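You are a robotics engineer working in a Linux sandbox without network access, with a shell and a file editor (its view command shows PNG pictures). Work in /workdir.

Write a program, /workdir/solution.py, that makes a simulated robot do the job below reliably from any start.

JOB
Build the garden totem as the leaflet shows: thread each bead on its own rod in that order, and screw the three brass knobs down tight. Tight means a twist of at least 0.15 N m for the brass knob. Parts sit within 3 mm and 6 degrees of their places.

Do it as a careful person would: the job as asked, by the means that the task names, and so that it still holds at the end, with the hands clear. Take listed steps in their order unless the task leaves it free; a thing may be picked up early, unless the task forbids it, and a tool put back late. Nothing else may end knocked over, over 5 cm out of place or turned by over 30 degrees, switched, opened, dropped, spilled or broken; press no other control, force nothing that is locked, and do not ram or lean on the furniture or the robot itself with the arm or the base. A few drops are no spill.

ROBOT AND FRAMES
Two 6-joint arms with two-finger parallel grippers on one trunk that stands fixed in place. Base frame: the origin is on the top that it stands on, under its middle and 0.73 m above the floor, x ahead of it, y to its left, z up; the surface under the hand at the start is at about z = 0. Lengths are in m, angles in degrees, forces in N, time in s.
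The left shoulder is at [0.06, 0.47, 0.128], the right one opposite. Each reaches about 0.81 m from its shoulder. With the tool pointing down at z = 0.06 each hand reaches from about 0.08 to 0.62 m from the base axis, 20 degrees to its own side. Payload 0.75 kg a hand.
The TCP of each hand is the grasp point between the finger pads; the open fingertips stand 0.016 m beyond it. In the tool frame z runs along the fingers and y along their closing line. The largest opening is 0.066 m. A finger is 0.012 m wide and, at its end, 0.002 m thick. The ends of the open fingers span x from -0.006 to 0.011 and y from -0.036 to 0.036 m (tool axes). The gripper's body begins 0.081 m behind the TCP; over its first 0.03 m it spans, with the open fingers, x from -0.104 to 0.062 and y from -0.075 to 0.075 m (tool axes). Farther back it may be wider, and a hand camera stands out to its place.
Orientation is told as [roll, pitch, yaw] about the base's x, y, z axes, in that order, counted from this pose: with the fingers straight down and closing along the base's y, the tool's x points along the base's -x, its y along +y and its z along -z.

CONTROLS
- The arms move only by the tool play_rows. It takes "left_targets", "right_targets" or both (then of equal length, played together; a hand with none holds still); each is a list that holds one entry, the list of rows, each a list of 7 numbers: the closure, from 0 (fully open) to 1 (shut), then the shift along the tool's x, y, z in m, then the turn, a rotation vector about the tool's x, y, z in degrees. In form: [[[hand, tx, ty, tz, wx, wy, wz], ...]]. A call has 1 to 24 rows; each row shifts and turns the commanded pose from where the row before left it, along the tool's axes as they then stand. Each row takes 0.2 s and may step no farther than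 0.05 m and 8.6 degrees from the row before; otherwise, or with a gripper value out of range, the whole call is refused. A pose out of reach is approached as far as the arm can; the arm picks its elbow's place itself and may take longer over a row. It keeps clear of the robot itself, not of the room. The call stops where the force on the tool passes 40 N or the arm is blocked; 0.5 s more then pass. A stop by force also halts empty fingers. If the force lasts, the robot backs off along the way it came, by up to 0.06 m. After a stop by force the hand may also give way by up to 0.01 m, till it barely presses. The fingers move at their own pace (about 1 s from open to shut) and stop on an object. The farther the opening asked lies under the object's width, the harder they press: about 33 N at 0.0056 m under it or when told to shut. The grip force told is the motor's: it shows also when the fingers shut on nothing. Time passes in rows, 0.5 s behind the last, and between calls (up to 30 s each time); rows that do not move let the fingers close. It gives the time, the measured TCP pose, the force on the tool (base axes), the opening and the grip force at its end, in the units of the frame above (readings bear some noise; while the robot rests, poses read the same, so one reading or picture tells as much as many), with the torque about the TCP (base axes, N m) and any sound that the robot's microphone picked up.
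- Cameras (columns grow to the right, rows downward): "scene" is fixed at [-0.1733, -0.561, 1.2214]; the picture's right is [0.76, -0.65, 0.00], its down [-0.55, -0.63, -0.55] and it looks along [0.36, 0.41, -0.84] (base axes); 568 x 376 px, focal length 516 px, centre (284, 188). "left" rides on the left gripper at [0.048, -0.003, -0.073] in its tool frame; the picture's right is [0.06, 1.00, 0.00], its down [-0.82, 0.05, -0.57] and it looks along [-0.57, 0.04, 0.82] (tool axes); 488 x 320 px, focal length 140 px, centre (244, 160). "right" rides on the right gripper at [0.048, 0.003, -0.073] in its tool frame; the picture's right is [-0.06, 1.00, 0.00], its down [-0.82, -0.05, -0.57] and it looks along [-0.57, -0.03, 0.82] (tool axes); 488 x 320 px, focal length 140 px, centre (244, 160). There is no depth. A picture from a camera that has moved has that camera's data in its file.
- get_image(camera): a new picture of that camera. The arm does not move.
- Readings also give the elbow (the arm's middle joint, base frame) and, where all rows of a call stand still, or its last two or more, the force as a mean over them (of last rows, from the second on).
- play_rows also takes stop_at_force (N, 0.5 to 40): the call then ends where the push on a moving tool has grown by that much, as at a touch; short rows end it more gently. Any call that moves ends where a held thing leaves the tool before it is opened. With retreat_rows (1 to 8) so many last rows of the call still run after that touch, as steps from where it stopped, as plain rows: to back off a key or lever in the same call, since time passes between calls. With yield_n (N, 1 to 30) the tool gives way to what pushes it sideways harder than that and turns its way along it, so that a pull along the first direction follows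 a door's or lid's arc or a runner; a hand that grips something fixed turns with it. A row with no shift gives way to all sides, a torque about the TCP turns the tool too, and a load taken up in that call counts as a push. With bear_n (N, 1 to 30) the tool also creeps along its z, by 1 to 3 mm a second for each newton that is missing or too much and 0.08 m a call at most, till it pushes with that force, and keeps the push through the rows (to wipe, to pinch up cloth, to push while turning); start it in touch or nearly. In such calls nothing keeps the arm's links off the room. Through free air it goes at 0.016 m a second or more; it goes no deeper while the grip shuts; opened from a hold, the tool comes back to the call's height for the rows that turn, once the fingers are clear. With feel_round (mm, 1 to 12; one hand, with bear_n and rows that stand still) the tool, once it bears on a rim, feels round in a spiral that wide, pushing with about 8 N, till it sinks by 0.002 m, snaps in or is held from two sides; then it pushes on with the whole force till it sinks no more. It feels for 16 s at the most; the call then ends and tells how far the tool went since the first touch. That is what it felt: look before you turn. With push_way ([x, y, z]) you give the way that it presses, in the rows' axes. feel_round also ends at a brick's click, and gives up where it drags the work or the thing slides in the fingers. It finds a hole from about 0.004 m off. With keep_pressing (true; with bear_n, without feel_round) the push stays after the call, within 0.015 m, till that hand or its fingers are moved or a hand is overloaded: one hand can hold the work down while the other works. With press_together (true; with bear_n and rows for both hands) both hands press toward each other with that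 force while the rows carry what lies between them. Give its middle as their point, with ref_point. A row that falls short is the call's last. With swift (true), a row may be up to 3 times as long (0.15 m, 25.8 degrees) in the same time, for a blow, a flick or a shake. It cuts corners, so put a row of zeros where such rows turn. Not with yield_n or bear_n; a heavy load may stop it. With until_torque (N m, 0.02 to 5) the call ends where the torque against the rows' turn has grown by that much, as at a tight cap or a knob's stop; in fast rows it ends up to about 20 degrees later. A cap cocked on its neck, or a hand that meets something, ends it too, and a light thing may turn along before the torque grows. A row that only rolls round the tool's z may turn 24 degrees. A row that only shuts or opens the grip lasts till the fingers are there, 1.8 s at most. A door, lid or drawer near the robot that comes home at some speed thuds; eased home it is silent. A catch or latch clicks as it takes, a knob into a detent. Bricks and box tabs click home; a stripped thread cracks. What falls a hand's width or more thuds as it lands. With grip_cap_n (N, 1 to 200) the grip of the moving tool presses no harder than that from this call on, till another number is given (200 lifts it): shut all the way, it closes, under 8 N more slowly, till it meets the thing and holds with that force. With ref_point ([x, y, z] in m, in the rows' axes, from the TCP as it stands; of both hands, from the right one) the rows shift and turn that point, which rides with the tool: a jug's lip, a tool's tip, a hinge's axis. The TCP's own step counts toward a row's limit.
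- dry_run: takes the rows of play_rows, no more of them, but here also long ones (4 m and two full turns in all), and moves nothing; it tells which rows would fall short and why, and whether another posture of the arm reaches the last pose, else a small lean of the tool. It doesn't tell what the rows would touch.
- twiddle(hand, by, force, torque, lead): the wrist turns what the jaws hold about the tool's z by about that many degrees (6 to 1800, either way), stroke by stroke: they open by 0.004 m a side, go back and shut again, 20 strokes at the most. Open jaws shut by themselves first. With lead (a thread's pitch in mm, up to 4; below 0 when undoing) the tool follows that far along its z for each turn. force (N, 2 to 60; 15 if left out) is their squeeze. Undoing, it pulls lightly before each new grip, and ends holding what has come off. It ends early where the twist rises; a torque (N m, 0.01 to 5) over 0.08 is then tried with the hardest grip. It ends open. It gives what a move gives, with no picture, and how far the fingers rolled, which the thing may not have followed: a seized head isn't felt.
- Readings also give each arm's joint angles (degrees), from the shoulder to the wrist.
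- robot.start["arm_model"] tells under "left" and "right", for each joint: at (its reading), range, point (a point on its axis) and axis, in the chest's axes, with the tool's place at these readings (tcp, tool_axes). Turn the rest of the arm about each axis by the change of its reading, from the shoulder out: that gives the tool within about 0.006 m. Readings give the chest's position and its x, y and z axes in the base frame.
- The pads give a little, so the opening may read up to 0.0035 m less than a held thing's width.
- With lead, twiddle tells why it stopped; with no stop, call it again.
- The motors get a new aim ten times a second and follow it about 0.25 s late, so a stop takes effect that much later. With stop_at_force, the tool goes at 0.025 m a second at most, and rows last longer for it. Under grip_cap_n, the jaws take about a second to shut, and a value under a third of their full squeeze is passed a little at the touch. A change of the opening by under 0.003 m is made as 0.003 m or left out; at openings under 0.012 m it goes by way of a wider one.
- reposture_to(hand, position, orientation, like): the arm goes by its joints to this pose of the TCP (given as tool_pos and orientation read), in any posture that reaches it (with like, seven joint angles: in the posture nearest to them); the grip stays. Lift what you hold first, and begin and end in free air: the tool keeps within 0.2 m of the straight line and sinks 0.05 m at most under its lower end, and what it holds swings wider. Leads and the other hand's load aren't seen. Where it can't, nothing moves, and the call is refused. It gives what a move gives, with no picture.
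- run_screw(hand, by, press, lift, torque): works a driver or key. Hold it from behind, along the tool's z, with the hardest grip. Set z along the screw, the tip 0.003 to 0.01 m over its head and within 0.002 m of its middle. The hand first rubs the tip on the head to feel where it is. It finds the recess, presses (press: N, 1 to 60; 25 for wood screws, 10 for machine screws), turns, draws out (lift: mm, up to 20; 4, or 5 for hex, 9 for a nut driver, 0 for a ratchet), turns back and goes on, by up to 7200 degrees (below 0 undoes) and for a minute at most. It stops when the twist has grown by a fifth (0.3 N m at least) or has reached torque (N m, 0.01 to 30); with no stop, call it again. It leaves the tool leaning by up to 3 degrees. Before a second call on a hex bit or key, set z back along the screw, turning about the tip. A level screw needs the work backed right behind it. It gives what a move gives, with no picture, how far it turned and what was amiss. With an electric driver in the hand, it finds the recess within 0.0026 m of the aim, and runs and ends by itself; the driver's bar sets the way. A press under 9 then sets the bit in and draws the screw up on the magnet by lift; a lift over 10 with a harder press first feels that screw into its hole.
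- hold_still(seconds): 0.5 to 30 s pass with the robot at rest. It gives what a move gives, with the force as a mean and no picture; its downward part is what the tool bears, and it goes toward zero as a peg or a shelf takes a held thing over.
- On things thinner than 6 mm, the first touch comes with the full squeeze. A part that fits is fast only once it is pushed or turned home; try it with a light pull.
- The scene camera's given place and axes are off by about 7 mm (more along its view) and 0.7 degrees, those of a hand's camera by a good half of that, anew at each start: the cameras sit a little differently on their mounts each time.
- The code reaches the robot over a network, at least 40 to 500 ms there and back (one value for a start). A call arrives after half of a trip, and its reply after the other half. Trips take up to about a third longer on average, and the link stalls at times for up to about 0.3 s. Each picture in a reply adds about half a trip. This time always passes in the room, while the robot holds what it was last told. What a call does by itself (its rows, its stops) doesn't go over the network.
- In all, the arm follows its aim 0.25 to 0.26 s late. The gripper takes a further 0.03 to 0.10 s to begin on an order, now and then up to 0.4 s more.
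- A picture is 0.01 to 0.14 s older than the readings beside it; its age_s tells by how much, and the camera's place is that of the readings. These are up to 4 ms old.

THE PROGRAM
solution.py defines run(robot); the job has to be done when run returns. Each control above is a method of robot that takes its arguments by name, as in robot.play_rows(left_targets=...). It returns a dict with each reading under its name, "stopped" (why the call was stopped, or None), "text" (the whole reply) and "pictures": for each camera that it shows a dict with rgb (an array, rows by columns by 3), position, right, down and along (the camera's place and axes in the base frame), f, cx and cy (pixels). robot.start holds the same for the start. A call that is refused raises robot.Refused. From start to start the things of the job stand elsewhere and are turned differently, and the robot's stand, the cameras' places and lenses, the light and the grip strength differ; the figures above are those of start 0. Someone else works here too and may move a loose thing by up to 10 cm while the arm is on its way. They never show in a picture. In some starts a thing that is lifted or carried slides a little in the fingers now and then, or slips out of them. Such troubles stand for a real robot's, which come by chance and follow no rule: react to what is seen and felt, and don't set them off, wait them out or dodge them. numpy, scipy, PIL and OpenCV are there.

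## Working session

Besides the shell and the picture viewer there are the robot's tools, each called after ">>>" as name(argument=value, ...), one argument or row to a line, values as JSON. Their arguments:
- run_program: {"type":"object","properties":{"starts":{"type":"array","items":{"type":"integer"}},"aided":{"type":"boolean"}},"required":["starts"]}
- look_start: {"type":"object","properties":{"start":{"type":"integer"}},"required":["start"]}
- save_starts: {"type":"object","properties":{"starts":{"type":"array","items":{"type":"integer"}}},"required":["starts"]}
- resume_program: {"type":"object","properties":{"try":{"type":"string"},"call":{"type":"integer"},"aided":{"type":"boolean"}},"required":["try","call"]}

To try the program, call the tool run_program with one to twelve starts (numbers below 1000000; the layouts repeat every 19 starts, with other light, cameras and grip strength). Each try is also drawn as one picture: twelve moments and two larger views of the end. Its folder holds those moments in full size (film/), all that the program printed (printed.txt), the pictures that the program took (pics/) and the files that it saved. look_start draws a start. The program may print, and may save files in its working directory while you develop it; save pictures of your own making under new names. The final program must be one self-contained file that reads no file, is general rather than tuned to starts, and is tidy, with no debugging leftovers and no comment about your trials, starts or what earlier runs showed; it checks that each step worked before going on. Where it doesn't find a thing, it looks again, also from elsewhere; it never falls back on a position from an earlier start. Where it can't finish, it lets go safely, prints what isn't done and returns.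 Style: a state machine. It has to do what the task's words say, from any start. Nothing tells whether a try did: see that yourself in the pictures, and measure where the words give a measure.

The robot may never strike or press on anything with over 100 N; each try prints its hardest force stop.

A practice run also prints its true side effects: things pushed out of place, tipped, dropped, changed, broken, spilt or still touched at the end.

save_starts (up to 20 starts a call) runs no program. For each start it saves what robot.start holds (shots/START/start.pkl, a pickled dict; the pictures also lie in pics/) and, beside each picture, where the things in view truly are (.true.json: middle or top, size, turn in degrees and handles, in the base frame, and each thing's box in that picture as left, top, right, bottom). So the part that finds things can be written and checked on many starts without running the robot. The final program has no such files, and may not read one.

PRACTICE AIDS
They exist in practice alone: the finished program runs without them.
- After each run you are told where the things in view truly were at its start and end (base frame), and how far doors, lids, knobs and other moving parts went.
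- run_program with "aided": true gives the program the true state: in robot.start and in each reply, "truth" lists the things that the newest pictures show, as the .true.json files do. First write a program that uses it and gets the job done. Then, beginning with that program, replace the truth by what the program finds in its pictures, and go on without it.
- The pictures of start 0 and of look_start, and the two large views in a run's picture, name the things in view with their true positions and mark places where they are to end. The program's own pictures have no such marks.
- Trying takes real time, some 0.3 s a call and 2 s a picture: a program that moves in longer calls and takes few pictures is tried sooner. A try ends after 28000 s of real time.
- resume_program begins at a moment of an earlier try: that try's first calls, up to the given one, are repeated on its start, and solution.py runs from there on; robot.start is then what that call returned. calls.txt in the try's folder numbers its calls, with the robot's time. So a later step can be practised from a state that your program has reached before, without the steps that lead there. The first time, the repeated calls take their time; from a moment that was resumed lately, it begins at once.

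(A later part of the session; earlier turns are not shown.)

```bash
cd /workdir && cat src/p5_plan.py; cat t15.py
```

```text
# ---------------------------------------------------------------------------------------------
# Planning poses and ways
# ---------------------------------------------------------------------------------------------

JOINT_RANGE = np.array([[-75.3, -95, 20, -120, 20, -165], [75.3, 66, 144, 120, 123.5, 165]]) * DEG
AZIMUTHS = np.arange(24)[:, None] * 15 * DEG
HOVER = 0.004                                 # a part's height over a rod before it goes on
BACK_OFF = 0.06                               # how far from a grasp the hand stops to look

# Boxes round the hand, in millimetres along the tool's axes: from x, |y|, z, to x, |y|, z, and the
# room that each has to keep. For the fingers, y counts from the pad.
FINGER_BOXES = np.array([[-4, 0, 10, 10, 4, 16, 1], [-8, 0, 0, 13, 8, 10, 2],
                         [-14, 0, -16, 16, 15, 0, 4], [-25, 0, -45, 21, 30, -16, 5],
                         [-30, 0, -80, 22, 38, -45, 5]]) / 1000
BODY_BOXES = np.array([[-37, 0, -105, 37, 40, -80, 6], [-37, 40, -105, 37, 78, -75, 7],
                       [37, 0, -115, 68, 25, -62, 7], [-122, 0, -145, 40, 35, -92, 8],
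                       [-45, 0, -245, 45, 45, -145, 10]]) / 1000


def hand_boxes(gap, held=None):
    boxes = np.r_[FINGER_BOXES + np.array([0, 1, 0, 0, 1, 0, 0]) * gap / 2, BODY_BOXES]
    if held is None:
        return boxes
    low, high = held.position - held.shape.extent(-held.axis), held.position + held.shape.extent(held.axis)
    return np.r_[boxes, [[low[0], 0, low[2], *high, 0.002]]]


def box_corners(boxes):
    picks = np.array(list(product((0, 3), (1, 4), (2, 5))))
    return np.concatenate([boxes[:, picks], boxes[:, picks] * [1, -1, 1]], 1)


def backwards(axes):
    """The direction from which the hand comes to a grasp: between its own axis and the vertical."""
    return unit(UP - axes[..., 2])


def upright(held):
    """Hand axes that stand a held part upright, one for each azimuth."""
    return turn(2, AZIMUTHS[:, 0]) @ swing(TOOL_DOWN @ held.axis, UP) @ TOOL_DOWN


@dataclass
class Plan:
    """A pose for one hand: the point held.position of the hand is to come to point."""
    cost: float
    side: str = None
    axes: np.ndarray = None
    point: np.ndarray = None
    held: Part = None
    on_rod: bool = False

    def __bool__(self):
        return bool(np.isfinite(self.cost))

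    def joints(self, point):
        return inverse(self.side, point - self.axes @ self.held.position, self.axes, 8 * DEG)


def cheapest(plans):
    return min(plans, key=lambda plan: plan.cost, default=Plan(np.inf))


class Planner:
    """Chooses poses and ways that the arms reach and that keep clear of all in the scene."""

    def __init__(self, scene, arms):
        self.scene, self.arms, self.base = scene, arms, scene.base
        self.tips = np.array([self.base.tip(rod) for rod in RODS])
        balls = [(*point, ROD_RADIUS) for rod in RODS
                 for point in np.linspace(self.base.top(rod), self.tips[rod] - ROD_RADIUS * UP, 14)]
        for part in scene.loose + scene.threaded():
            ring = max(part.shape.radius - part.shape.half, 0.003)
            balls += [(*point, part.shape.half)
                      for point in part.world(circle(ring, 0, int(ring / 0.0016) + 2))]
        self.balls = np.array(balls)

    def headroom(self, points):
        """How far points are from the table and the slabs, the leaflet and the robot's stands."""
        x, y, z = np.moveaxis(points, -1, 0)
        up, across, off = np.moveaxis(self.scene.leaflet.local(points), -1, 0)
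        beside = abs(y - self.scene.board.position[1]) - BOARD_SIZE[1] / 2
        return np.minimum.reduce([
            z, self.scene.board.distance(points), self.base.distance(points),
            np.maximum.reduce([off, abs(across) - SHEET_SIZE[1] / 2, up - SHEET_SIZE[0]]) - 0.004,
            np.maximum(0.13 - beside, z - 0.06), np.hypot(x, y) - 0.06,
            np.maximum(np.hypot(x - SHOULDERS["left"][0], abs(y) - SHOULDERS["left"][1]) - 0.07, z - 0.2)])

    def tip_room(self, positions, axes, gap):
        corners = box_corners(hand_boxes(gap)[:1])[0]
        return self.headroom(positions[..., None, :] + corners @ np.swapaxes(axes, -1, -2)).min(-1)

    def room(self, side, joints, gap, held=None):
        """For each pose, the spare room round each piece of the hand and round the forearm."""
        positions, axes = forward(side, joints)
        boxes = hand_boxes(gap, held)
        corners = positions[:, None] + box_corners(boxes).reshape(-1, 3) @ np.swapaxes(axes, 1, 2)
        fixed = self.headroom(corners).reshape(len(joints), len(boxes), 16).min(2) - boxes[:, 6]

        local = (self.balls[:, :3] - positions[:, None]) @ axes
        local[..., 1] = abs(local[..., 1])
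        pose, ball = np.nonzero((abs(local - [-0.03, 0, -0.09]) < [0.125, 0.11, 0.16]).all(2))
        near = local[pose, ball, None]
        outside = np.maximum(np.maximum(boxes[:, :3] - near, near - boxes[:, 3:6]), 0)
        loose = np.full(fixed.shape, 0.05)
        np.minimum.at(loose, pose, np.linalg.norm(outside, axis=2) - self.balls[ball, 3:] - boxes[:, 6])

        along = (turn(2, joints[:, 0]) @ turn(1, joints[:, 1] + joints[:, 2]))[:, None, :, 2]
        forearm = (positions - HAND * axes[..., 2])[:, None] - np.linspace(0, FOREARM, 11)[:, None] * along
        apart = forearm[:, :, None] - self.tips
        apart[..., 2] = np.maximum(apart[..., 2], 0)
        rods = np.linalg.norm(apart, axis=3).min((1, 2)) - 0.055
        return np.c_[fixed, loose, rods]

    def strain(self, side, joints):
        """A cost that grows towards the ends of the joints' ranges and is infinite beyond them."""
        q = joints - self.arms[side].calibration.joints.value
        inside = ((q > JOINT_RANGE[0]) & (q < JOINT_RANGE[1])).all(-1)
        inside &= (q[..., 4] + abs(q[..., 5]) < 260 * DEG) & (joints[..., 2] > JOINT_RANGE[0, 2])
        stretch = np.exp((JOINT_RANGE[0, 2] - joints[..., 2]) / (10 * DEG))
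        return np.where(inside, 0.5 * stretch + 0.03 * q[..., 5] ** 2 + 0.1 * q[..., 3] ** 2, np.inf)

    def assess(self, side, positions, axes, way_in, gap, cost, held=None, most=120):
        """Add the costs of poses, and of the way in to them, to what they cost so far."""
        stops = [inverse(side, positions + share * way_in, axes) for share in (0, 0.5, 1)]
        cost = cost + np.maximum(self.strain(side, stops[0]), self.strain(side, stops[2]))
        order = np.argsort(cost)[:np.isfinite(cost).sum()]
        for first in range(0, len(order), most):
            batch = order[first:first + most]
            if cost[batch[0]] > cost[order[:first]].min(initial=np.inf) + 1:
                cost[order[first:]] = np.inf
                break
            for joints in stops if np.any(way_in) else stops[:1]:
                room = self.room(side, joints[batch], gap, held)
                crowding = 0.15 * np.exp(-np.maximum(room, 0) / 0.004).sum(1)
                cost[batch] += np.where(room.min(1, initial=1) < 0, np.inf, crowding)
                batch = batch[np.isfinite(cost[batch])]
        return cost

    def route(self, arm, goal, gap, held=None):
        """The corners of a short and clear way to these joint angles."""
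        side, legs = arm.side, {}

        def lifts(joints):
            position, axes = forward(side, joints)
            low, high = (position + UP * max(level - position[2], 0.02) for level in (0.13, 0.25))
            inward = high + 0.2 * (SHOULDERS[side] - position) * [1, 1, 0] + 0.02 * UP
            return list(inverse(side, np.array([low, high, inward]), axes, 15 * DEG))

        def leg(a, b):
            if (a, b) not in legs:
                steps = step_count(side, nodes[a], nodes[b], 0.015, 7 * DEG)
                room = self.room(side, np.linspace(nodes[a], nodes[b], int(steps) + 2), gap, held).min(1)
                blocked = room.min() < min(ends.min(), 0) - 0.002
                legs[a, b] = (np.inf if blocked else
                              0.15 + 0.02 * steps + np.exp(-room / 0.004)[1:-1].sum())
            return legs[a, b]

        nodes = [arm.joints, *lifts(arm.joints), goal, *lifts(goal)]
        ends = self.room(side, np.array(nodes[::4]), gap, held)
        usable = np.isfinite(self.strain(side, np.array(nodes)))
        ways = [way for way in ([], [1], [2], [1, 2], [3], [1, 3])]
        best, best_cost = None, np.inf
        for out, back in product(ways, ways):
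            vias = out + [via + 4 for via in back[::-1]]
            cost = 0 if usable[vias].all() else np.inf
            for a, b in zip([0] + vias, vias + [4]):
                cost += leg(a, b) if cost + 0.15 < best_cost else np.inf
            if cost < best_cost:
                best, best_cost = vias + [4], cost
        if best is None:
            raise Interrupted("there is no clear way")
        return [nodes[k] for k in best]

    def viewpoint(self, view, points, near, held=None, taken=(), steep=1.0):
        """Joint angles for a close picture of the first point that shows the others as well.

        The view tells what the hand hides. The camera keeps away from the views already taken,
        and the pose keeps to the joint angles near; steep says how much it is to look down.
        """
        side = view.calibration.side
        spots = np.array(list(product((-0.07, -0.035, 0, 0.035), (-0.05, 0, 0.05), (0.04, 0.065, 0.11))))
        axes = np.repeat(hand_pose(AZIMUTHS, np.array([-12, 0, 15, 30]) * DEG).reshape(-1, 3, 3), len(spots), 0)
        spots = np.tile(spots, (len(axes) // len(spots), 1))
        positions = points[0] - (axes @ spots[..., None])[..., 0]
        as_now = view.tool_position + (points - positions[:, None]) @ axes @ view.tool_axes.T
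        seen = view.sees(as_now, view.cover([in_room(held, view)] if held else []), 0)
        sight = positions + axes @ view.calibration.camera_position - points[0]
        cost = (4 * (1 - seen.mean(1)) + np.linalg.norm(sight, axis=1) / 0.07
                + steep * angle_between(sight, UP)
                + 0.6 * np.linalg.norm(inverse(side, positions, axes) - near, axis=1)
                + sum(3 * np.exp(-angle_between(sight, other.position - points[0]) / 0.5) for other in taken))
        cost[~seen[:, 0] | (positions[:, 2] < 0.06)] = np.inf
        cost = self.assess(side, positions, axes, 0.0, view.gap + 0.01, cost, held)
        if not np.isfinite(cost.min()):
            raise Interrupted("there is no place to look from")
        return inverse(side, positions[cost.argmin()], axes[cost.argmin()])

    def screwing_strain(self, side, tip, margin=0.0):
        """The strain of holding a knob upright over a rod's tip, or a margin beside it."""
        points = tip + circle(margin, HOVER + 0.02, 8)
        return self.strain(side, inverse(side, points, hand_pose(-SIDES[side], 0))).max()

    def screwing_side(self, rod):
        side = min(SIDES, key=lambda side: self.screwing_strain(side, self.tips[rod]))
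        return side if np.isfinite(self.screwing_strain(side, self.tips[rod])) else None

    def mounting(self, side, held, rod):
        """The best pose in which to let a held part go on its rod."""
        slant, half = angle_between(held.axis, -UP), held.shape.half
        hover = self.tips[rod] + (HOVER + half) * UP
        if held.kind == KNOB:
            true = slant < 6 * DEG and abs(held.position[0]) < 0.003
            falls, allowed = np.array([THREAD]), true and side == self.screwing_side(rod)
        else:
            highest = np.linalg.norm(self.tips[rod] - self.base.top(rod)) - 0.02
            falls = np.clip([0.003, 0.018, 0.03, 0.04, 0.05, 0.057, 0.064], 0, max(highest, 0.003))
            allowed = slant < 38 * DEG
        if not allowed:
            return Plan(np.inf)
        points = np.repeat(self.base.top(rod) + np.outer(falls + half, self.base.axes[:, 2]), len(AZIMUTHS), 0)
        axes = np.tile(self.base.level @ upright(held), (len(falls), 1, 1))
        cost = np.repeat((falls / 0.06) ** 2, len(AZIMUTHS)) + (slant / (25 * DEG)) ** 2
        cost = self.assess(side, points - axes @ held.position, axes, hover - points,
                           2 * held.shape.radius + 0.008, cost)
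        return Plan(cost.min(), side, axes[cost.argmin()], points[cost.argmin()], held, True)

    def spots(self, shape, side, rod):
        """Free places on the board within this arm's reach, and how badly each suits the rod's arm."""
        board = self.scene.board
        points = grid(np.arange(0.14, 0.52, 0.02), np.arange(-0.4, 0.41, 0.02), board.position[2]).reshape(-1, 3)
        free = (np.linalg.norm(points[:, None, :2] - self.balls[:, :2], axis=2) - self.balls[:, 3]).min(1)
        free = np.minimum(free, -self.base.inside(points) - 0.02) - shape.radius
        reach, next_reach = (np.linalg.norm((points - SHOULDERS[arm])[:, :2], axis=1)
                             for arm in (side, self.screwing_side(rod) or side))
        cost = (2 * np.exp(-free / 0.02) + 9 * ramp(next_reach, 0.52, 0.62) + ramp(reach, 0.45, 0.7)
                + ramp(-reach, -0.32, -0.2))
        cost[(free < 0.012) | (board.inside(points) < shape.radius + 0.012) | (reach > 0.68)] = np.inf
        best = np.argsort(cost)[:60:2]
        return points[best], cost[best]

    def relay(self, side, held, rod):
        """The best pose in which to stand a held part on the board, for a new grasp."""
        spots, spot_costs = self.spots(held.shape, side, rod)
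        standing, gap = upright(held), 2 * held.shape.radius + 0.01
        slant = angle_between(held.axis, -UP)
        tilts = np.unique(np.minimum(np.array([0, 10, 20, 30, 50, 80, 180]) * DEG, slant))
        eases = np.outer(tilts, unit(np.cross(standing[..., 2], -UP))).reshape(-1, 3)
        axes = Rotation.from_rotvec(eases).as_matrix() @ np.tile(standing, (len(tilts), 1, 1))
        axes = axes[axes[:, 2, 2] < -np.cos(55 * DEG)]
        tops = axes @ held.axis
        tilts = angle_between(tops, UP)
        towards = unit((SHOULDERS[side] - spots) * [1, 1, 0]) @ unit(tops * [1, 1, 0]).T
        cost = spot_costs[:, None] + np.where(tilts < 31 * DEG, tilts / (15 * DEG), 4.5 - towards)
        points = (spots[:, None] + np.outer(held.shape.extent(-tops[:, 2]), UP)).reshape(-1, 3)
        axes = np.tile(axes, (len(spots), 1, 1))
        points[:, 2] += np.maximum(0.0025 - self.tip_room(points - axes @ held.position, axes, gap), 0.0005)
        cost = self.assess(side, points - axes @ held.position, axes, BACK_OFF * backwards(axes), gap,
                           cost.ravel() + 3)
        return Plan(cost.min(), side, axes[cost.argmin()], points[cost.argmin()], held)

    def delivery(self, side, held, rod):
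        return self.mounting(side, held, rod) or self.relay(side, held, rod)

    def grasps(self, side, part):
        """One hand's best grasp for each way in which the part may come to lie in it."""
        top = part.axis * (-1 if part.shape.symmetric and part.axis[2] < 0 else 1)
        poses = hand_pose(AZIMUTHS, np.arange(-140, 141, 7) * DEG).reshape(-1, 3, 3)
        axes = turn(2, np.arctan2(top[1], top[0])) @ turn(1, angle_between(top, UP)) @ poses
        axes = np.r_[axes, poses] if part.tilt > 8 * DEG else axes
        axes = axes[axes[:, 2, 2] < -np.cos(52 * DEG)]
        tops = top @ axes
        tops *= np.where(part.shape.symmetric & (tops[:, 2:] > 0), -1, 1)

        offsets = np.outer(np.linspace(0.004, 0.0135, 11), UP) + [0 if part.kind == KNOB else 0.003, 0, 0]
        if part.kind == KNOB:
            offsets = offsets[5:]
        gap = opening(part)
        clear = self.tip_room(part.position - offsets @ np.swapaxes(axes, 1, 2), axes[:, None], gap)
        clear = np.minimum(clear, self.tip_room(part.position - offsets @ np.swapaxes(axes, 1, 2), axes[:, None], 2 * part.shape.radius))
        clear = clear > min(part.shape.half / 4, 0.003)
        offsets = offsets[clear.argmax(1)]
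        slants = angle_between(tops, -UP)
        cost = (np.where(clear.any(1), 0, np.inf) + 0.7 * ramp(offsets[:, 2], 0.009, 0.0135) + 6 * abs(tops[:, 1])
                + abs(axes[:, 2, 1]) + 0.8 * slants + 0.3 * (1 + axes[:, 2, 2]))
        positions = part.position - (axes @ offsets[..., None])[..., 0]
        cost = self.assess(side, positions, axes, BACK_OFF * backwards(axes), gap, cost, most=400)
        best = {}
        for k in np.argsort(cost)[:np.isfinite(cost).sum()]:
            best.setdefault(tuple((tops[k] * 9).round()), k)
        return [Plan(cost[k], side, axes[k], part.position, Part(part.kind, offsets[k], tops[k]))
                for k in best.values()]

    def grasp(self, part, rod, shunned=()):
        """The grasp that gets a part best to its rod; it differs from the shunned ones if it can."""
        plans = [plan for side in SIDES for plan in self.grasps(side, part)]
        for plan, other in product(plans, shunned):
            plan.cost += 2 * np.exp(-np.linalg.norm(plan.axes - other.axes) / 0.4)
        best = Plan(np.inf)
        for plan in sorted(plans, key=lambda plan: plan.cost)[:18]:
            if plan.cost < best.cost:
                plan.cost += self.delivery(plan.side, plan.held, rod).cost
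                best = cheapest([best, plan])
        return best

    def pull(self):
        """A grip on a rod, and the least pull on it that brings all rods within upright reach."""
        base = self.base
        loose = self.balls[base.inside(self.balls[:, :3]) < 0]
        for length, rod, azimuth in product(np.arange(0.01, 0.13, 0.01), (0, 2), AZIMUTHS[:, 0]):
            pull, lever = length * turn(2, azimuth)[:, 0], base.on_rod(rod, 0) - base.position
            moved = base.dragged(rod, pull)
            if (unit(pull) @ unit(lever) < -0.1 or (moved.inside(loose[:, :3]) > -loose[:, 3] - 0.004).any()
                    or not all(any(np.isfinite(self.screwing_strain(side, moved.tip(k), 0.008))
                                   for side in SIDES) for k in RODS)):
                continue
            held = Part(KNOB, [0.003, 0, 0.005])
            point = base.top(rod) + 0.022 * UP
            axes = hand_pose(AZIMUTHS, np.array([25, 35, 43, 50]) * DEG).reshape(-1, 3, 3)
            positions, plans = point - axes @ held.position, []
            for side in SIDES:
                cost = self.assess(side, positions, axes, BACK_OFF * backwards(axes), 0.024,
                                   self.strain(side, inverse(side, positions + 1.2 * pull, axes)))
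                plans.append(Plan(cost.min(), side, axes[cost.argmin()], point, held))
            if cheapest(plans) and point[2] < self.tips[rod, 2] - 0.015:
                return cheapest(plans), rod, pull
        raise Interrupted("the base cannot be pulled within reach")


def opening(part):
    return min(WIDEST, 2 * part.shape.radius + 0.018)


def in_room(held, view):
    """A held part, which is kept in the tool's axes, at its place in the room when a view was taken."""
    part = Part(held.kind, view.tool_position + view.tool_axes @ held.position, view.tool_axes @ held.axis,
                [0.004, 0.0005, 0.004, 5 * DEG, 15 * DEG, 5 * DEG])
    part.held, part.frame = True, view.tool_axes
    return part
from t7 import *
class FA:
    def __init__(s,side,cal): s.side=side;s.calibration=cal;s.joints=inverse(side,np.array([0.26,0.45*SIDES[side],0.26]),hand_pose(0,0))
def lean(R): return round(angle_between(R[:,2],-UP)/DEG)
def sim(n,verb=False):
    S,V,G=stored(n);arms={v.calibration.side:FA(v.calibration.side,v.calibration) for v in V}
    S.base.__class__=Base
    out=[];t0=time.process_time()
    P=Planner(S,arms)
    if not all(P.screwing_side(r) for r in RODS):
        plan,rod,pull=P.pull();out.append('PULL %s r%d %s l%d'%(plan.side,rod,pull[:2].round(3),lean(plan.axes)));S.base=S.base.dragged(rod,pull)
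    steps=[(r,LEAFLET[r][k]) for k in range(6) for r in RODS if k<len(LEAFLET[r])]+[(r,KNOB) for r in RODS]
    for rod,kind in steps:
        o=kind[:2]+kind.split()[1][0]+':'
        part=min([p for p in S.loose if p.kind==kind],key=lambda p:np.linalg.norm(p.position-S.base.tip(rod)))
        for k in range(4):
            P=Planner(S,arms);g=P.grasp(part,rod)
            if not g: o+='NOGRASP';S.loose.remove(part);break
            a=arms[g.side]
            try:
                pre=g.joints(g.point+BACK_OFF*backwards(g.axes));w=P.route(a,pre,opening(part));a.joints=pre
                S.loose.remove(part);P=Planner(S,arms);d=P.delivery(g.side,g.held,rod)
                o+='%s%d/%d'%(g.side[0],lean(g.axes),angle_between(g.held.axis,-UP)/DEG)
                if d.on_rod:
                    above=d.joints(S.base.tip(rod)+(0.016+part.shape.half)*UP)
                    v=[v for v in V if v.calibration.side==g.side][0];v.gap=2*part.shape.radius
                    b=S.base;q=P.viewpoint(v,np.array([b.tip(rod),b.tip(rod)-0.03*UP,b.top(rod),*b.world(b.POINTS[::16])]),above,g.held)
                    w2=P.route(a,q,v.gap,g.held);a.joints=q;w3=P.route(a,above,v.gap,g.held);a.joints=above
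                    o+='f%d(%d%d%d)'%((d.point[2]-b.top(rod)[2]-part.shape.half)*1000+.5,len(w),len(w2),len(w3))
                    if verb: print(kind,'look',(b.tip(rod)-forward(g.side,q)[0])@forward(g.side,q)[1],lean(forward(g.side,q)[1]),(q/DEG).round(),(above/DEG).round(),round(g.cost,1))
                    break
                top=d.axes@g.held.axis;t=angle_between(top,UP)
                o+='>t%d '%(t/DEG);q=d.joints(d.point+BACK_OFF*backwards(d.axes));P.route(a,q,0.03,g.held);a.joints=q
                part=Part(kind,d.point,UP if t<0.6 else unit(top*[1,1,0]));part.position[2]=0.012+part.shape.extent(-part.axis[2]);S.loose.append(part)
            except Interrupted as e:
                o+=' !!'+str(e)
                if part in S.loose: S.loose.remove(part)
                break
        else: o+='LOOP';S.loose.remove(part)
        S.base.stacks[rod].append(kind)
        if verb or not re.fullmatch(r'...:[lr](0|7|14)/\d+f([0-4]?\d)\(\d+\)',o): out.append(o)
    print(n,'%.0fs'%(time.process_time()-t0),' | '.join(out),flush=True)
import re
if __name__=='__main__':
    for n in map(int,sys.argv[1:]): sim(n,len(sys.argv)==2)
```

```bash
cd /workdir && cat t7.py dev.py t16.py; cat t17.py | head -40; ls runs runs/* | head -60
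```

```text
from t1 import *
SEL=[0,1,2,3,4,5,6,7,9,11]
def one(n):
    G,cals,V=load(n);V=[v for i,v in enumerate(V) if i%12 in SEL]
    t=time.process_time();S=Scene(V);t=time.process_time()-t
    b=G['base'];bad=[]
    K=[(p,G['parts'][p.kind]) for p in S.loose if p.kind in G['parts']]
    D=np.array([(p.position-g['centre'])*1000 for p,g in K]);X=np.array([g['centre'][:2] for p,g in K])-[0.33,0]
    ok=np.hypot(*D[:,:2].T)<15;A=np.zeros((len(X),2,3));A[:,0,0]=A[:,1,1]=1;A[:,0,2]=-X[:,1];A[:,1,2]=X[:,0]
    s=np.linalg.lstsq(A[ok].reshape(-1,3),D[ok,:2].ravel())[0];D[:,:2]-=A@s
    for (p,g),d in zip(K,D):
        gt=min(g['tilt'],180-g['tilt'])
        if np.hypot(*d[:2])>3 or abs(p.tilt/DEG-gt)>6: bad.append('%s %d,%d,%d t%d/%d'%(p.kind,*d,p.tilt/DEG,gt))
    sc=sorted((round(float(agreement(p,best_views(V,p.position,4),S.bodies(p))),2),p.kind) for p in S.loose)
    lf=S.board.local(S.leaflet.position)
    print(n,'%.0fs'%t,'gauge',s.round(),'sd',np.std(D[ok],0).round(1),'lf',(lf[:2]*1000-[140,0]).round(0),round(S.leaflet.value[5]/DEG,1),'kn',[round(p.tilt/DEG) for p in S.loose if p.kind==KNOB],sc[0],S.missing() or '',bad or '','BASE' if abs((np.arctan2(S.base.axes[1,0],S.base.axes[0,0])/DEG-b['yaw']-90+180)%360-180)>3 else '',flush=True)
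    return S,V,G
def stored(n):
    S,C,P=pickle.load(open(f'gt/S{n}.pkl','rb'));G,_,V=load(n);V=[v for i,v in enumerate(V) if i%12 in SEL]
    for i,(v,p) in enumerate(zip(V,P)): v.calibration=C[i//len(SEL)];v.play.value=p;v.place()
    return S,V,G
if __name__=='__main__':
    for n in map(int,sys.argv[1:]):
        S,V,G=one(n);pickle.dump((S,[v.calibration for v in V[::len(SEL)]],[v.play.value for v in V]),open(f'gt/S{n}.pkl','wb'))
import os
os.environ['OPENBLAS_NUM_THREADS']='1'
import pickle,time,sys
import totem as T
from totem import *
from mont import mont
cv2.setNumThreads(1)
np.set_printoptions(precision=4,suppress=True,linewidth=200)
def load(n,true_cal=False):
    G=pickle.load(open(f'/workdir/gt/{n}.pkl','rb'));st=G['start'];cals={}
    for h in SIDES:
        R=Rotation.from_euler('xyz',st[h+'_orientation'],degrees=True).as_matrix()@TOOL_DOWN
        c=cals[h]=Calibration(h,st['pictures'][h],np.array(st[h+'_tool_pos']),R)
        if true_cal:
            x=G['cal'][h];c.joints.value=x[:6].copy();c.mount.value=np.r_[x[6:9],c.camera_axes@x[9:]]
    V=[View(cals[v['h']],v['pic'],0.0659) for v in G['views']]
    return G,cals,V
def draw(view,bodies,centre=None,half=40,zoom=5,others=(),reach=2):
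    if centre is None: x0=y0=0;w,h=view.size
    else:
        p=view.project(np.array(centre))[0];x0,y0=int(p[0])-half,int(p[1])-half;w=h=2*half
    M=np.array([[zoom,0,-x0*zoom+(zoom-1)/2],[0,zoom,-y0*zoom+(zoom-1)/2]],float)
    im=np.clip(cv2.warpAffine(view.rgb,M,(int(w*zoom),int(h*zoom)),flags=cv2.INTER_CUBIC),0,255).astype(np.uint8)
    for b in bodies:
        cover=view.cover(fingers=False) if b.held else view.cover(others)
        for c in b.contours(view):
            t=trace(view,c,cover,reach)
            if t is None: continue
            t=list(vars(t).values())[:4];px=view.project(t[0])[0]
            for p,n,f,cl in zip(px,*t[1:]):
                a=M@[*p,1];e=M@[*(p+n*f),1]
                cv2.circle(im,tuple((a*16).astype(int)),int(10+2*zoom),(255,0,0),-1,cv2.LINE_AA,4)
                if cl>0.15: cv2.circle(im,tuple((e*16).astype(int)),int(8+2*zoom),(0,255,255) if cl>0.5 else (255,0,255),-1,cv2.LINE_AA,4)
    return im
from t15 import *
def dbg(n,kind,pick):
    S,V,G=stored(n);arms={v.calibration.side:FA(v.calibration.side,v.calibration) for v in V}
    K=[p for p in S.loose if p.kind==kind]
    if kind==KNOB: S.loose=K
    for p in K:
        P=Planner(S,arms);g=P.grasp(p,0)
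        print(n,p.position,p.axis,'leaf',S.leaflet.local(p.position),'board',S.board.inside(p.position).round(3),'base',S.base.inside(p.position).round(3),g.cost)
        if g and pick:
            a=arms[g.side];pre=g.joints(g.point+BACK_OFF*backwards(g.axes));print(g.side,(pre/DEG).round(),(P.room(g.side,pre[None],opening(p))*1000).round())
            try: P.route(a,pre,opening(p))
            except Interrupted as e: print(e)
        if not g:
            for side in SIDES:
                axes=hand_pose(AZIMUTHS,np.arange(-49,50,7)*DEG).reshape(-1,3,3);pos=p.position-axes@[0,0,0.011];q=inverse(side,pos,axes)
                ok=np.isfinite(P.strain(side,q)+P.strain(side,inverse(side,pos+0.06*backwards(axes),axes)))
                if ok.any():
                    r=P.room(side,q[ok],opening(p));k=r.min(1).argmax();print(side,ok.sum(),(q[ok][k]/DEG).round(),lean(axes[ok][k]),(r[k]*1000).round())
dbg(4,KNOB,0);dbg(5,'yellow barrel',0);dbg(7,KNOB,0);dbg(17,KNOB,0);dbg(11,'green barrel',1);dbg(15,'brown disc',1)
from t7 import *
S,V,G=stored(12)
ims=[]
for p in S.loose:
    if p.kind==KNOB and p.tilt>0.3:
        print(p.position)
        for v in best_views(V,p.position,4): ims.append(draw(v,[],p.position,30,5))
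mont(ims,'v/m.png',4,1,['']*4)
runs:
002_start3
003_start3
004_start3
005_start3
006_start3
007_start3
008_start19
008_start20
008_start21
008_start22
009_start19
009_start23
009_start24
009_start25
009_start26
009_start27
009_start28
009_start29
009_start30
009_start31
009_start32
009_start33
010_start34
010_start35
010_start36
010_start37
011_start3
012_start19
012_start27
012_start36
013_start3
014_start3
015_start3
016_start3
017_start3
018_start3
019_start26
020_start26
021_start27

runs/002_start3:
calls.txt
film
film.png
log.pkl
pics
printed.txt
solution.py

runs/003_start3:
calls.txt
film
film.png
log.pkl
pics
printed.txt
solution.py

runs/004_start3:
```

View /workdir/start0/pics/000_scene.png

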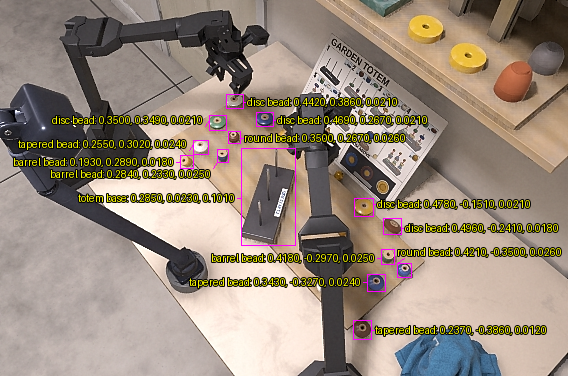

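```bash
cd /workdir && cat exp12.py; echo ------; cat exp9.py | head -90; ls runs/021_start27 runs/021_start27/pics | head -30; cat runs/021_start27/printed.txt | head -30
```

```text
def qgo(a,q,hold=1):
    q0=cmdq(a)
    n=1
    while True:
        P=[fk(a.h,q0+(q-q0)*i/n) for i in range(n+1)]
        if all(np.linalg.norm(P[i][0]-P[i+1][0])<0.045 and Ro.from_matrix(P[i][1].T@P[i+1][1]).magnitude()<0.14 for i in range(n)): break
        n+=1
    a.run(P[1:]+[P[-1]]*hold)
def sync(a,q):
    P,Q=fk(a.h,q)
    like=np.degrees(q)*([-1,1,1,-1,1,-1] if a.h=='left' else 1)
    r=a.r.reposture_to(hand=a.h,position=[float(x) for x in P],orientation=[float(x) for x in rpy(Q)],like=[float(x) for x in np.insert(like,2,0)])
    a.p,a.R=P,Q;a.note(r)
VERB=False
def run(robot):
    L=Arm(robot,'left');A=Arm(robot,'right')
    for a,s in((L,1),(A,-1)):
        qgo(a,ik(a.h,(a.p+0.15*(SH[a.h]-a.p))*[1,1,0]+[0,0,0.27],a.R))
        sync(a,ik(a.h,[0.26,0.45*s,0.26],tool(0,0)))
    def ok(q):
        q0=cmdq(A);P=[fk('right',q0+(q-q0)*i/12) for i in range(13)]
        rows=[[0,*(a[1].T@(b[0]-a[0])),*Ro.from_matrix(a[1].T@b[1]).as_rotvec(degrees=True)] for a,b in zip(P,P[1:])]
        t=robot.dry_run(right_targets=[[[float(v) for v in r] for r in rows]])['text']
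        return 'B' if 'body' in t else 's' if 'short' in t else '.'
    sync(A,np.radians([40,10,60,0,100,0]))
    for q5 in (80,100,110,118,124):
        print(q5,[ok(np.radians([40,10,60,0,q5,q6])) for q6 in (-172,-150,-120,90,120,135,150,172)])
    for q3 in (12,14,17,20,24):
        print('q3',q3,ok(np.radians([50,45,q3,0,115,0])))
    for q3 in (140,150,160):
        print('q3',q3,[ok(np.radians([30,q2,q3,0,q5,0])) for q2,q5 in ((-20,50),(-35,70),(-35,100),(-10,30))])
    print('waist',[ok(np.radians([q1,10,60,0,100,0])) for q1 in (-80,-60,-40,75,76.5,77.5)])
    sync(A,np.radians([30,40,35,0,105,0]))
    for q3 in (30,26,23,21,19,17,19,21,23,26):
        q=np.radians([30,57-q3/2,q3,0,123-q3/2,0]);qgo(A,q);print(q3,np.degrees(q-qmeas(A)).round(2),np.degrees(q-qread('right',A.last)).round(2),'reach' in A.last['text'],A.last['time'])
------
def run(robot):
    global VERB
    VERB=False
    A=Arm(robot,'right')
    def st(tag,r):
        q=np.degrees(qmeas(A))
        print(tag,r['time'],true_pose(A)[0],'q6',q[5].round(0),'gap',r['right_finger_gap'],r['right_gripper_force'],'F',r['right_wrist_force'],'T',r['right_torque'],r['stopped'],[l[:100] for l in r['text'].split('\n') if not l.startswith(('left_','right_','chest','time')) and 'joints allow' not in l])
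        return q[5]
    def roll(g,deg,dz=0,**k):
        n=int(np.ceil(abs(deg)/23));return A.play([[g,0,0,dz/n,0,0,deg/n]]*n,**k)
    try:
        q6=st('start',robot.start)
        A.bias=np.radians([0,-1.3,-0.3,0,-0.1,0])
        A.play([[0.5,0,0,0,0,0,0]])
        p,R=true_pose(A);tjump(A,[0.3115,-0.0625,0.19],R);q=tline(A,[0.3115,-0.0625,0.177],R,step=0.005)
        A.play([[1,0,0,0,0,0,0]],grip_cap_n=60)
        def tq(d):
            r=A.play([[1,0,0,0,0,0,d]]+[[1,0,0,0,0,0,0]]*8);print((np.degrees(qmeas(A))[5].round(1).item(),r['right_torque'][2],r['right_finger_gap']),end=' ')
        for d in [-1]*4+[-3]*5+[3]*12: tq(d)
        A.play([[0.5,0,0,0,0,0,0]]);A.play([[1,0,0,0,0,0,0]]);print()
        for d in [-1]*4+[-3]*8+[-10]*3: tq(d)
        print()
        r=robot.twiddle(hand='right',by=200,lead=1,torque=0.3);A.note(r);st('tw',r)
    finally: save()
runs/021_start27:
calls.txt
film
film.png
pics
printed.txt
solution.py

runs/021_start27/pics:
000_left.json
000_left.png
000_right.json
000_right.png
000_scene.json
000_scene.png
80 ['.', '.', '.', '.', '.', '.', '.', '.']
100 ['.', '.', '.', '.', '.', '.', '.', '.']
110 ['.', '.', '.', '.', '.', '.', '.', '.']
118 ['.', '.', '.', '.', '.', '.', '.', '.']
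124 ['.', '.', '.', '.', '.', '.', '.', '.']
q3 12 .
q3 14 .
q3 17 .
q3 20 .
q3 24 .
q3 140 ['.', '.', '.', '.']
q3 150 ['.', '.', 'B', '.']
q3 160 ['B', 'B', 'B', 'B']
waist ['B', '.', '.', '.', '.', 'B']
30 [-0.14 -0.5  -0.48 -0.   -0.03 -0.14] [-0.2 -0.5 -0.4  0.  -0.1 -0.1] False 13.6
26 [-0.15 -0.02 -1.4  -0.    0.42 -0.15] [-0.1 -0.1 -1.2  0.   0.3 -0.1] False 14.5
23 [-0.16 -0.47 -0.57 -0.    0.03 -0.16] [-0.1 -0.5 -0.5  0.   0.  -0.1] False 15.5
21 [-0.12 -0.71  0.34 -0.   -0.33 -0.12] [-0.1 -0.6  0.1  0.  -0.2  0. ] False 16.4
19 [-0.13 -0.74  0.05 -0.   -0.21 -0.13] [-0.1 -0.7  0.   0.  -0.3  0. ] False 17.4
17 [-0.13 -0.15 -1.17 -0.    0.32 -0.13] [-0.1  0.1 -1.7  0.   0.6  0. ] False 18.4
19 [-0.12 -1.2   0.93 -0.   -0.73 -0.12] [-0.1 -0.9  0.3  0.  -0.4  0. ] False 19.3
21 [-0.1  -1.29  1.   -0.   -0.82 -0.1 ] [-0.1 -1.2  0.8  0.  -0.8  0. ] False 20.3
23 [-0.11 -1.65  0.61 -0.   -0.56 -0.11] [-0.1 -1.6  0.5  0.  -0.5  0. ] False 21.2
26 [-0.08 -2.39  0.22 -0.   -0.43 -0.08] [-0.1 -2.4  0.2  0.  -0.4  0. ] False 22.2
```

```bash
cd /workdir && python t16.py 2>&1 | cut -c1-260; cat mont.py
```

```text
4 [ 0.4468 -0.0308  0.0234] [-0.0008  0.0002  1.    ] leaf [-0.0237 -0.0503  0.0904] board 0.046 base -0.075 3.495982930189701
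4 [0.4756 0.0855 0.0235] [-0.0007  0.0002  1.    ] leaf [-0.0095  0.0655  0.063 ] board 0.016 base -0.1 4.5804301958117755
4 [0.5051 0.0324 0.0154] [0.7732 0.0286 0.6335] leaf [-0.0036  0.0119  0.0339] board -0.013 base -0.092 inf
left 92 [-51.  60.  33.  19.  79. 112.] 21 [ 2. -1.  5. 15. 39. 41. 39. 28. 20. 95.  7.  6.  5. -2. 24. 47. 41. 50.  5. 35. 18.]
right 48 [  52.   56.   43.  -12.   56. -154.] 28 [-2. -1.  3. 11. 32. 32. 27. 36.  1. 82.  7.  6.  7.  5. 22. 38. 35. 50. 37. 32. 48.]
5 [0.1973 0.1127 0.0142] [ 0.0003 -0.0002  1.    ] leaf [-0.1453  0.0712  0.303 ] board -0.017 base -0.04 inf
left 211 [-75.   7. 126.  21.  30. -46.] 21 [-2.  1.  0.  5. 33. 47. 45. 50. 53. 95.  7.  6.  7. 16. 41. 50. 44. 50. 17. 50. 98.]
right 66 [ 75.  58.  35.   6.  84. -61.] 7 [ -5.  -0.  -5.  -5.  23.  55.  49.  33.  65. 108.   7.   6.   7.  16.  16.  14.  -4.  27.  17.   5.   8.]
7 [0.4351 0.0325 0.0235] [-0.0002  0.0001  1.    ] leaf [-0.0081  0.0348  0.0547] board 0.005 base -0.114 3.492963844280256
7 [0.3719 0.1214 0.0234] [-0.0001 -0.0001  1.    ] leaf [-0.0386  0.1234  0.1104] board 0.069 base -0.067 3.2889971200380286
7 [ 0.4722 -0.1698  0.0126] [ 0.7781 -0.3935 -0.4896] leaf [ 0.001  -0.1675  0.0167] board -0.032 base -0.191 16.301875282153457
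17 [0.4375 0.1747 0.0234] [ 0.0001 -0.      1.    ] leaf [-0.0286  0.1334  0.0973] board 0.051 base -0.057 3.303700593432067
17 [ 0.405  -0.0544  0.0204] [0.0003 0.9251 0.3798] leaf [-0.0439 -0.0964  0.1201] board 0.081 base -0.121 5.278298862477981
17 [0.4999 0.0982 0.0157] [0.7039 0.0028 0.7103] leaf [-0.0055  0.0583  0.037 ] board -0.013 base -0.103 6.363335915396217
11 [ 0.4748 -0.3149  0.0149] [0.9961 0.0819 0.0336] leaf [ 0.0086 -0.3312  0.0057] board -0.036 base -0.378 5.445384843588917
right [ 17.  50.  45.   7. 116.  14.] [[ 50.  56.  63.  51.  41.  60.  21.  80.  53.  43.  38.  42.  50.  50.  50.  50.  50.  50.  50.  50. 353.]]
15 [ 0.5012 -0.3111  0.0158] [0.5118 0.006  0.8591] leaf [-0.007  -0.3331  0.038 ] board -0.008 base -0.241 1.1349664688961998
right [ 16.  55.  34.   8. 118.  18.] [[ 53.  55.  59.  52.  45.  75.  36.  88.  78.  67.  46.  50.  50.  50.  50.  50.  50.  50.  50.  50. 262.]]
import sys, numpy as np
from PIL import Image, ImageDraw
def mont(files, out, cols=2, scale=1, labels=None):
    ims=[Image.open(f).convert('RGB') if isinstance(f,str) else Image.fromarray(f) for f in files]
    ims=[i.resize((int(i.width*scale),int(i.height*scale)),Image.LANCZOS) for i in ims]
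    w=max(i.width for i in ims);h=max(i.height for i in ims)
    rows=(len(ims)+cols-1)//cols
    M=Image.new('RGB',(w*cols,h*rows))
    for k,i in enumerate(ims):
        d=ImageDraw.Draw(i)
        l=labels[k] if labels else (files[k] if isinstance(files[k],str) else str(k))
        d.text((2,2),str(l)[-40:],fill=(255,0,255))
        M.paste(i,((k%cols)*w,(k//cols)*h))
    M.save(out)
if __name__=='__main__':
    mont(sys.argv[4:],sys.argv[1],int(sys.argv[2]),float(sys.argv[3]))
```

```bash
cd /workdir && cat exp7.py; echo -----; cat exp8.py; for r in 014 015 016; do echo == $r; cut -c1-220 runs/${r}_start3/printed.txt | head -40; done
```

```text
VIEWS=[((0.22,0.30,0.23),0,0,0),((0.39,0.30,0.23),0,0,0),((0.40,0.12,0.26),0,8,0),((0.26,0.10,0.26),0,0,0),
((0.24,0.14,0.26),35,25,0),((0.28,0.22,0.23),70,35,0),((0.38,0.18,0.25),105,25,0),((0.40,0.04,0.26),50,20,0),((0.38,0.06,0.25),70,15,-30),
((0.32,0.30,0.16),60,10,0),((0.30,0.30,0.15),-10,35,0),((0.22,0.33,0.14),-50,10,0)]
def qgo(a,q,hold=1):
    q0=cmdq(a)
    n=1
    while True:
        P=[fk(a.h,q0+(q-q0)*i/n) for i in range(n+1)]
        if all(np.linalg.norm(P[i][0]-P[i+1][0])<0.045 and Ro.from_matrix(P[i][1].T@P[i+1][1]).magnitude()<0.14 for i in range(n)): break
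        n+=1
    a.run(P[1:]+[P[-1]]*hold)
def sync(a,q):
    P,Q=fk(a.h,q)
    like=np.degrees(q)*([-1,1,1,-1,1,-1] if a.h=='left' else 1)
    r=a.r.reposture_to(hand=a.h,position=[float(x) for x in P],orientation=[float(x) for x in rpy(Q)],like=[float(x) for x in np.insert(like,2,0)])
    a.p,a.R=P,Q;a.note(r)

def run(robot):
    L=Arm(robot,'left');A=Arm(robot,'right')
    a=A
    q=ik(a.h,[0.33,-0.1,0.26],tool(50,25));sync(a,q)
    d=np.radians([0.08,0.25,0.15,0.1,0.1,0.1])
    for s in [1]*16+[-1]*22+[1]*10:
        q=q+s*d;qgo(a,q,hold=0)
    for s in [1,-1,1,-1,1,-1]:
        a.run([fk(a.h,q+s*d*k*2) for k in range(1,11)]);q=q+s*d*20
    for s in [1,-1,1,-1,1,-1]:
        a.run([fk(a.h,q+s*d*8)]);q=q+s*d*8
    for k in range(4): a.run([fk(a.h,q)])
    for k in range(3): a.note(robot.hold_still(seconds=5))
    save()
-----
def run(robot):
    global VERB
    VERB=False
    A=Arm(robot,'right')
    def st(tag,r):
        q=np.degrees(qmeas(A))
        print(tag,r['time'],true_pose(A)[0],'q6',q[5].round(0),'gap',r['right_finger_gap'],r['right_gripper_force'],'F',r['right_wrist_force'],'T',r['right_torque'],r['stopped'],[l[:100] for l in r['text'].split('\n') if not l.startswith(('left_','right_','chest','time')) and 'joints allow' not in l])
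        return q[5]
    def roll(g,deg,dz=0,**k):
        n=int(np.ceil(abs(deg)/23));return A.play([[g,0,0,dz/n,0,0,deg/n]]*n,**k)
    try:
        q6=st('start',robot.start)
        for i in range(14):
            r=roll(1,150-q6,until_torque=0.12);q6=st('turn',r)
            if i%3==0 or r['stopped']: A.pic()
            if r['stopped']: break
            A.play([[0.5,0,0,0,0,0,0]])
            r=roll(0.5,-150-q6,dz=0.0008);q6=np.degrees(qmeas(A))[5]
            r=A.play([[1,0,0,0,0,0,0]],grip_cap_n=15)
        A.pic()
    finally: save()
== 014
== 015
start 52.3 [ 0.3124 -0.0605  0.1849] q6 3.0 gap 0.0245 12.4 F [3.9, 6.1, 10.5] T [-0.13, 0.09, 0.01] None []
turn 54.8 [ 0.3149 -0.0677  0.1825] q6 149.0 gap 0.0245 12.3 F [-1.4, -7.3, 5.9] T [-0.18, -0.02, 0.05] None []
turn 64.7 [ 0.313  -0.0645  0.1788] q6 148.0 gap 0.0245 16.6 F [-1.7, -4.7, 0.7] T [0.05, 0.02, 0.05] None []
turn 74.3 [ 0.313  -0.0627  0.1774] q6 149.0 gap 0.0245 13.0 F [1.4, -0.5, 1.9] T [-0.09, 0.14, 0.01] None []
turn 84.1 [ 0.3124 -0.0633  0.1745] q6 149.0 gap 0.0241 12.3 F [0.5, -1.2, 2.0] T [0.08, -0.04, 0.05] None []
turn 93.7 [ 0.3123 -0.0628  0.172 ] q6 148.0 gap 0.0245 12.0 F [2.0, 0.1, 0.4] T [-0.06, 0.07, 0.03] None []
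turn 103.0 [ 0.3126 -0.0637  0.1714] q6 148.0 gap 0.0245 12.6 F [-0.8, -5.1, 0.8] T [0.04, -0.05, 0.04] None []
turn 112.1 [ 0.3126 -0.063   0.17  ] q6 148.0 gap 0.0245 12.6 F [0.0, -2.1, 0.3] T [0.05, 0.03, 0.01] None []
turn 122.4 [ 0.3123 -0.0628  0.1672] q6 149.0 gap 0.0227 12.9 F [1.3, -0.3, 0.3] T [-0.02, 0.03, 0.1] None []
turn 129.9 [ 0.3111 -0.0629  0.1667] q6 -122.0 gap 0.0223 13.9 F [-1.7, -2.1, 0.3] T [0.09, -0.03, -0.12] stopped in row 3 (right hand): the torque grew by the amount asked; the commanded pose is now the measured one ['s
== 016
start 130.5 [ 0.3126 -0.0629  0.1648] q6 -123.0 gap 0.022 13.4 F [-0.4, 0.5, -0.1] T [-0.01, 0.05, -0.15] stopped in row 3 (right hand): the torque grew by the amount asked; the commanded pose is now the measured one ['s
grip 131.4 [ 0.3126 -0.0629  0.1648] q6 -123.0 gap 0.022 31.7 F [-1.6, -2.9, 0.1] T [0.09, -0.12, -0.2] None []
turn 132.3 [ 0.3126 -0.0629  0.1648] q6 -123.0 gap 0.022 32.1 F [0.0, -0.7, 0.6] T [0.0, -0.01, 0.15] None []
[(0.312, 0.017, 0.101, -89.0)]
turn 133.2 [ 0.3126 -0.0629  0.1648] q6 -121.0 gap 0.022 32.4 F [-1.6, -3.0, -1.9] T [0.12, -0.07, 0.25] None []
[(0.312, 0.017, 0.101, -89.0)]
turn 134.1 [ 0.3126 -0.0629  0.1648] q6 -119.0 gap 0.022 32.0 F [1.3, 0.4, 4.6] T [-0.15, 0.11, 0.21] None []
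[(0.312, 0.017, 0.101, -89.0)]
turn 135.0 [ 0.3126 -0.063   0.1648] q6 -117.0 gap 0.022 32.8 F [-3.3, -3.4, -0.8] T [0.15, -0.14, 0.23] None []
[(0.312, 0.017, 0.101, -89.0)]
turn 135.9 [ 0.3127 -0.063   0.1646] q6 -115.0 gap 0.022 32.3 F [0.7, 1.8, 6.1] T [-0.15, 0.14, 0.19] None []
[(0.312, 0.017, 0.101, -89.0)]
turn 137.1 [ 0.3128 -0.063   0.1645] q6 -113.0 gap 0.0216 31.9 F [0.1, -0.2, 0.4] T [-0.07, 0.04, 0.22] None []
[(0.312, 0.017, 0.101, -89.0)]
turn 138.0 [ 0.3129 -0.063   0.1644] q6 -111.0 gap 0.0216 31.5 F [1.3, -0.1, 1.1] T [-0.12, 0.03, 0.2] None []
[(0.312, 0.017, 0.101, -89.0)]
turn 138.9 [ 0.313  -0.0631  0.1643] q6 -109.0 gap 0.0216 31.4 F [2.0, 0.7, 0.9] T [-0.15, 0.04, 0.2] None []
[(0.312, 0.017, 0.101, -89.0)]
turn 139.8 [ 0.3132 -0.0634  0.1643] q6 -107.0 gap 0.0216 31.3 F [-1.0, -2.4, 1.1] T [0.06, 0.01, 0.26] None []
[(0.312, 0.017, 0.101, -89.0)]
turn 140.8 [ 0.3132 -0.0634  0.1643] q6 -105.0 gap 0.0212 30.8 F [-0.2, -1.1, -0.6] T [-0.07, 0.02, 0.21] None []
[(0.312, 0.017, 0.101, -89.0)]
turn 141.7 [ 0.3135 -0.0636  0.1642] q6 -100.0 gap 0.0212 30.8 F [0.0, -0.6, -0.1] T [-0.11, -0.01, 0.26] None []
[(0.312, 0.017, 0.101, -89.0)]
turn 142.6 [ 0.3131 -0.0636  0.1641] q6 -95.0 gap 0.0212 30.4 F [-2.1, -2.3, 0.1] T [0.11, -0.12, 0.25] None []
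[(0.312, 0.017, 0.101, -89.0)]
turn 143.6 [ 0.3134 -0.0638  0.1639] q6 -90.0 gap 0.0212 30.2 F [-1.5, -2.9, -0.6] T [0.04, -0.05, 0.28] None []
[(0.312, 0.017, 0.101, -89.0)]
turn 144.5 [ 0.3134 -0.0642  0.1632] q6 -85.0 gap 0.0212 30.4 F [1.3, 1.7, 4.2] T [-0.17, 0.12, 0.28] None []
[(0.312, 0.017, 0.101, -89.0)]
turn 145.4 [ 0.313  -0.0641  0.1633] q6 -80.0 gap 0.0212 30.4 F [-1.4, -4.6, -0.4] T [0.1, -0.05, 0.33] None []
[(0.312, 0.018, 0.101, -90.0)]
turn 146.3 [ 0.3133 -0.0644  0.1632] q6 -75.0 gap 0.0212 30.8 F [-0.6, -2.7, 0.8] T [0.06, 0.0, 0.24] None []
[(0.312, 0.018, 0.101, -90.0)]
```

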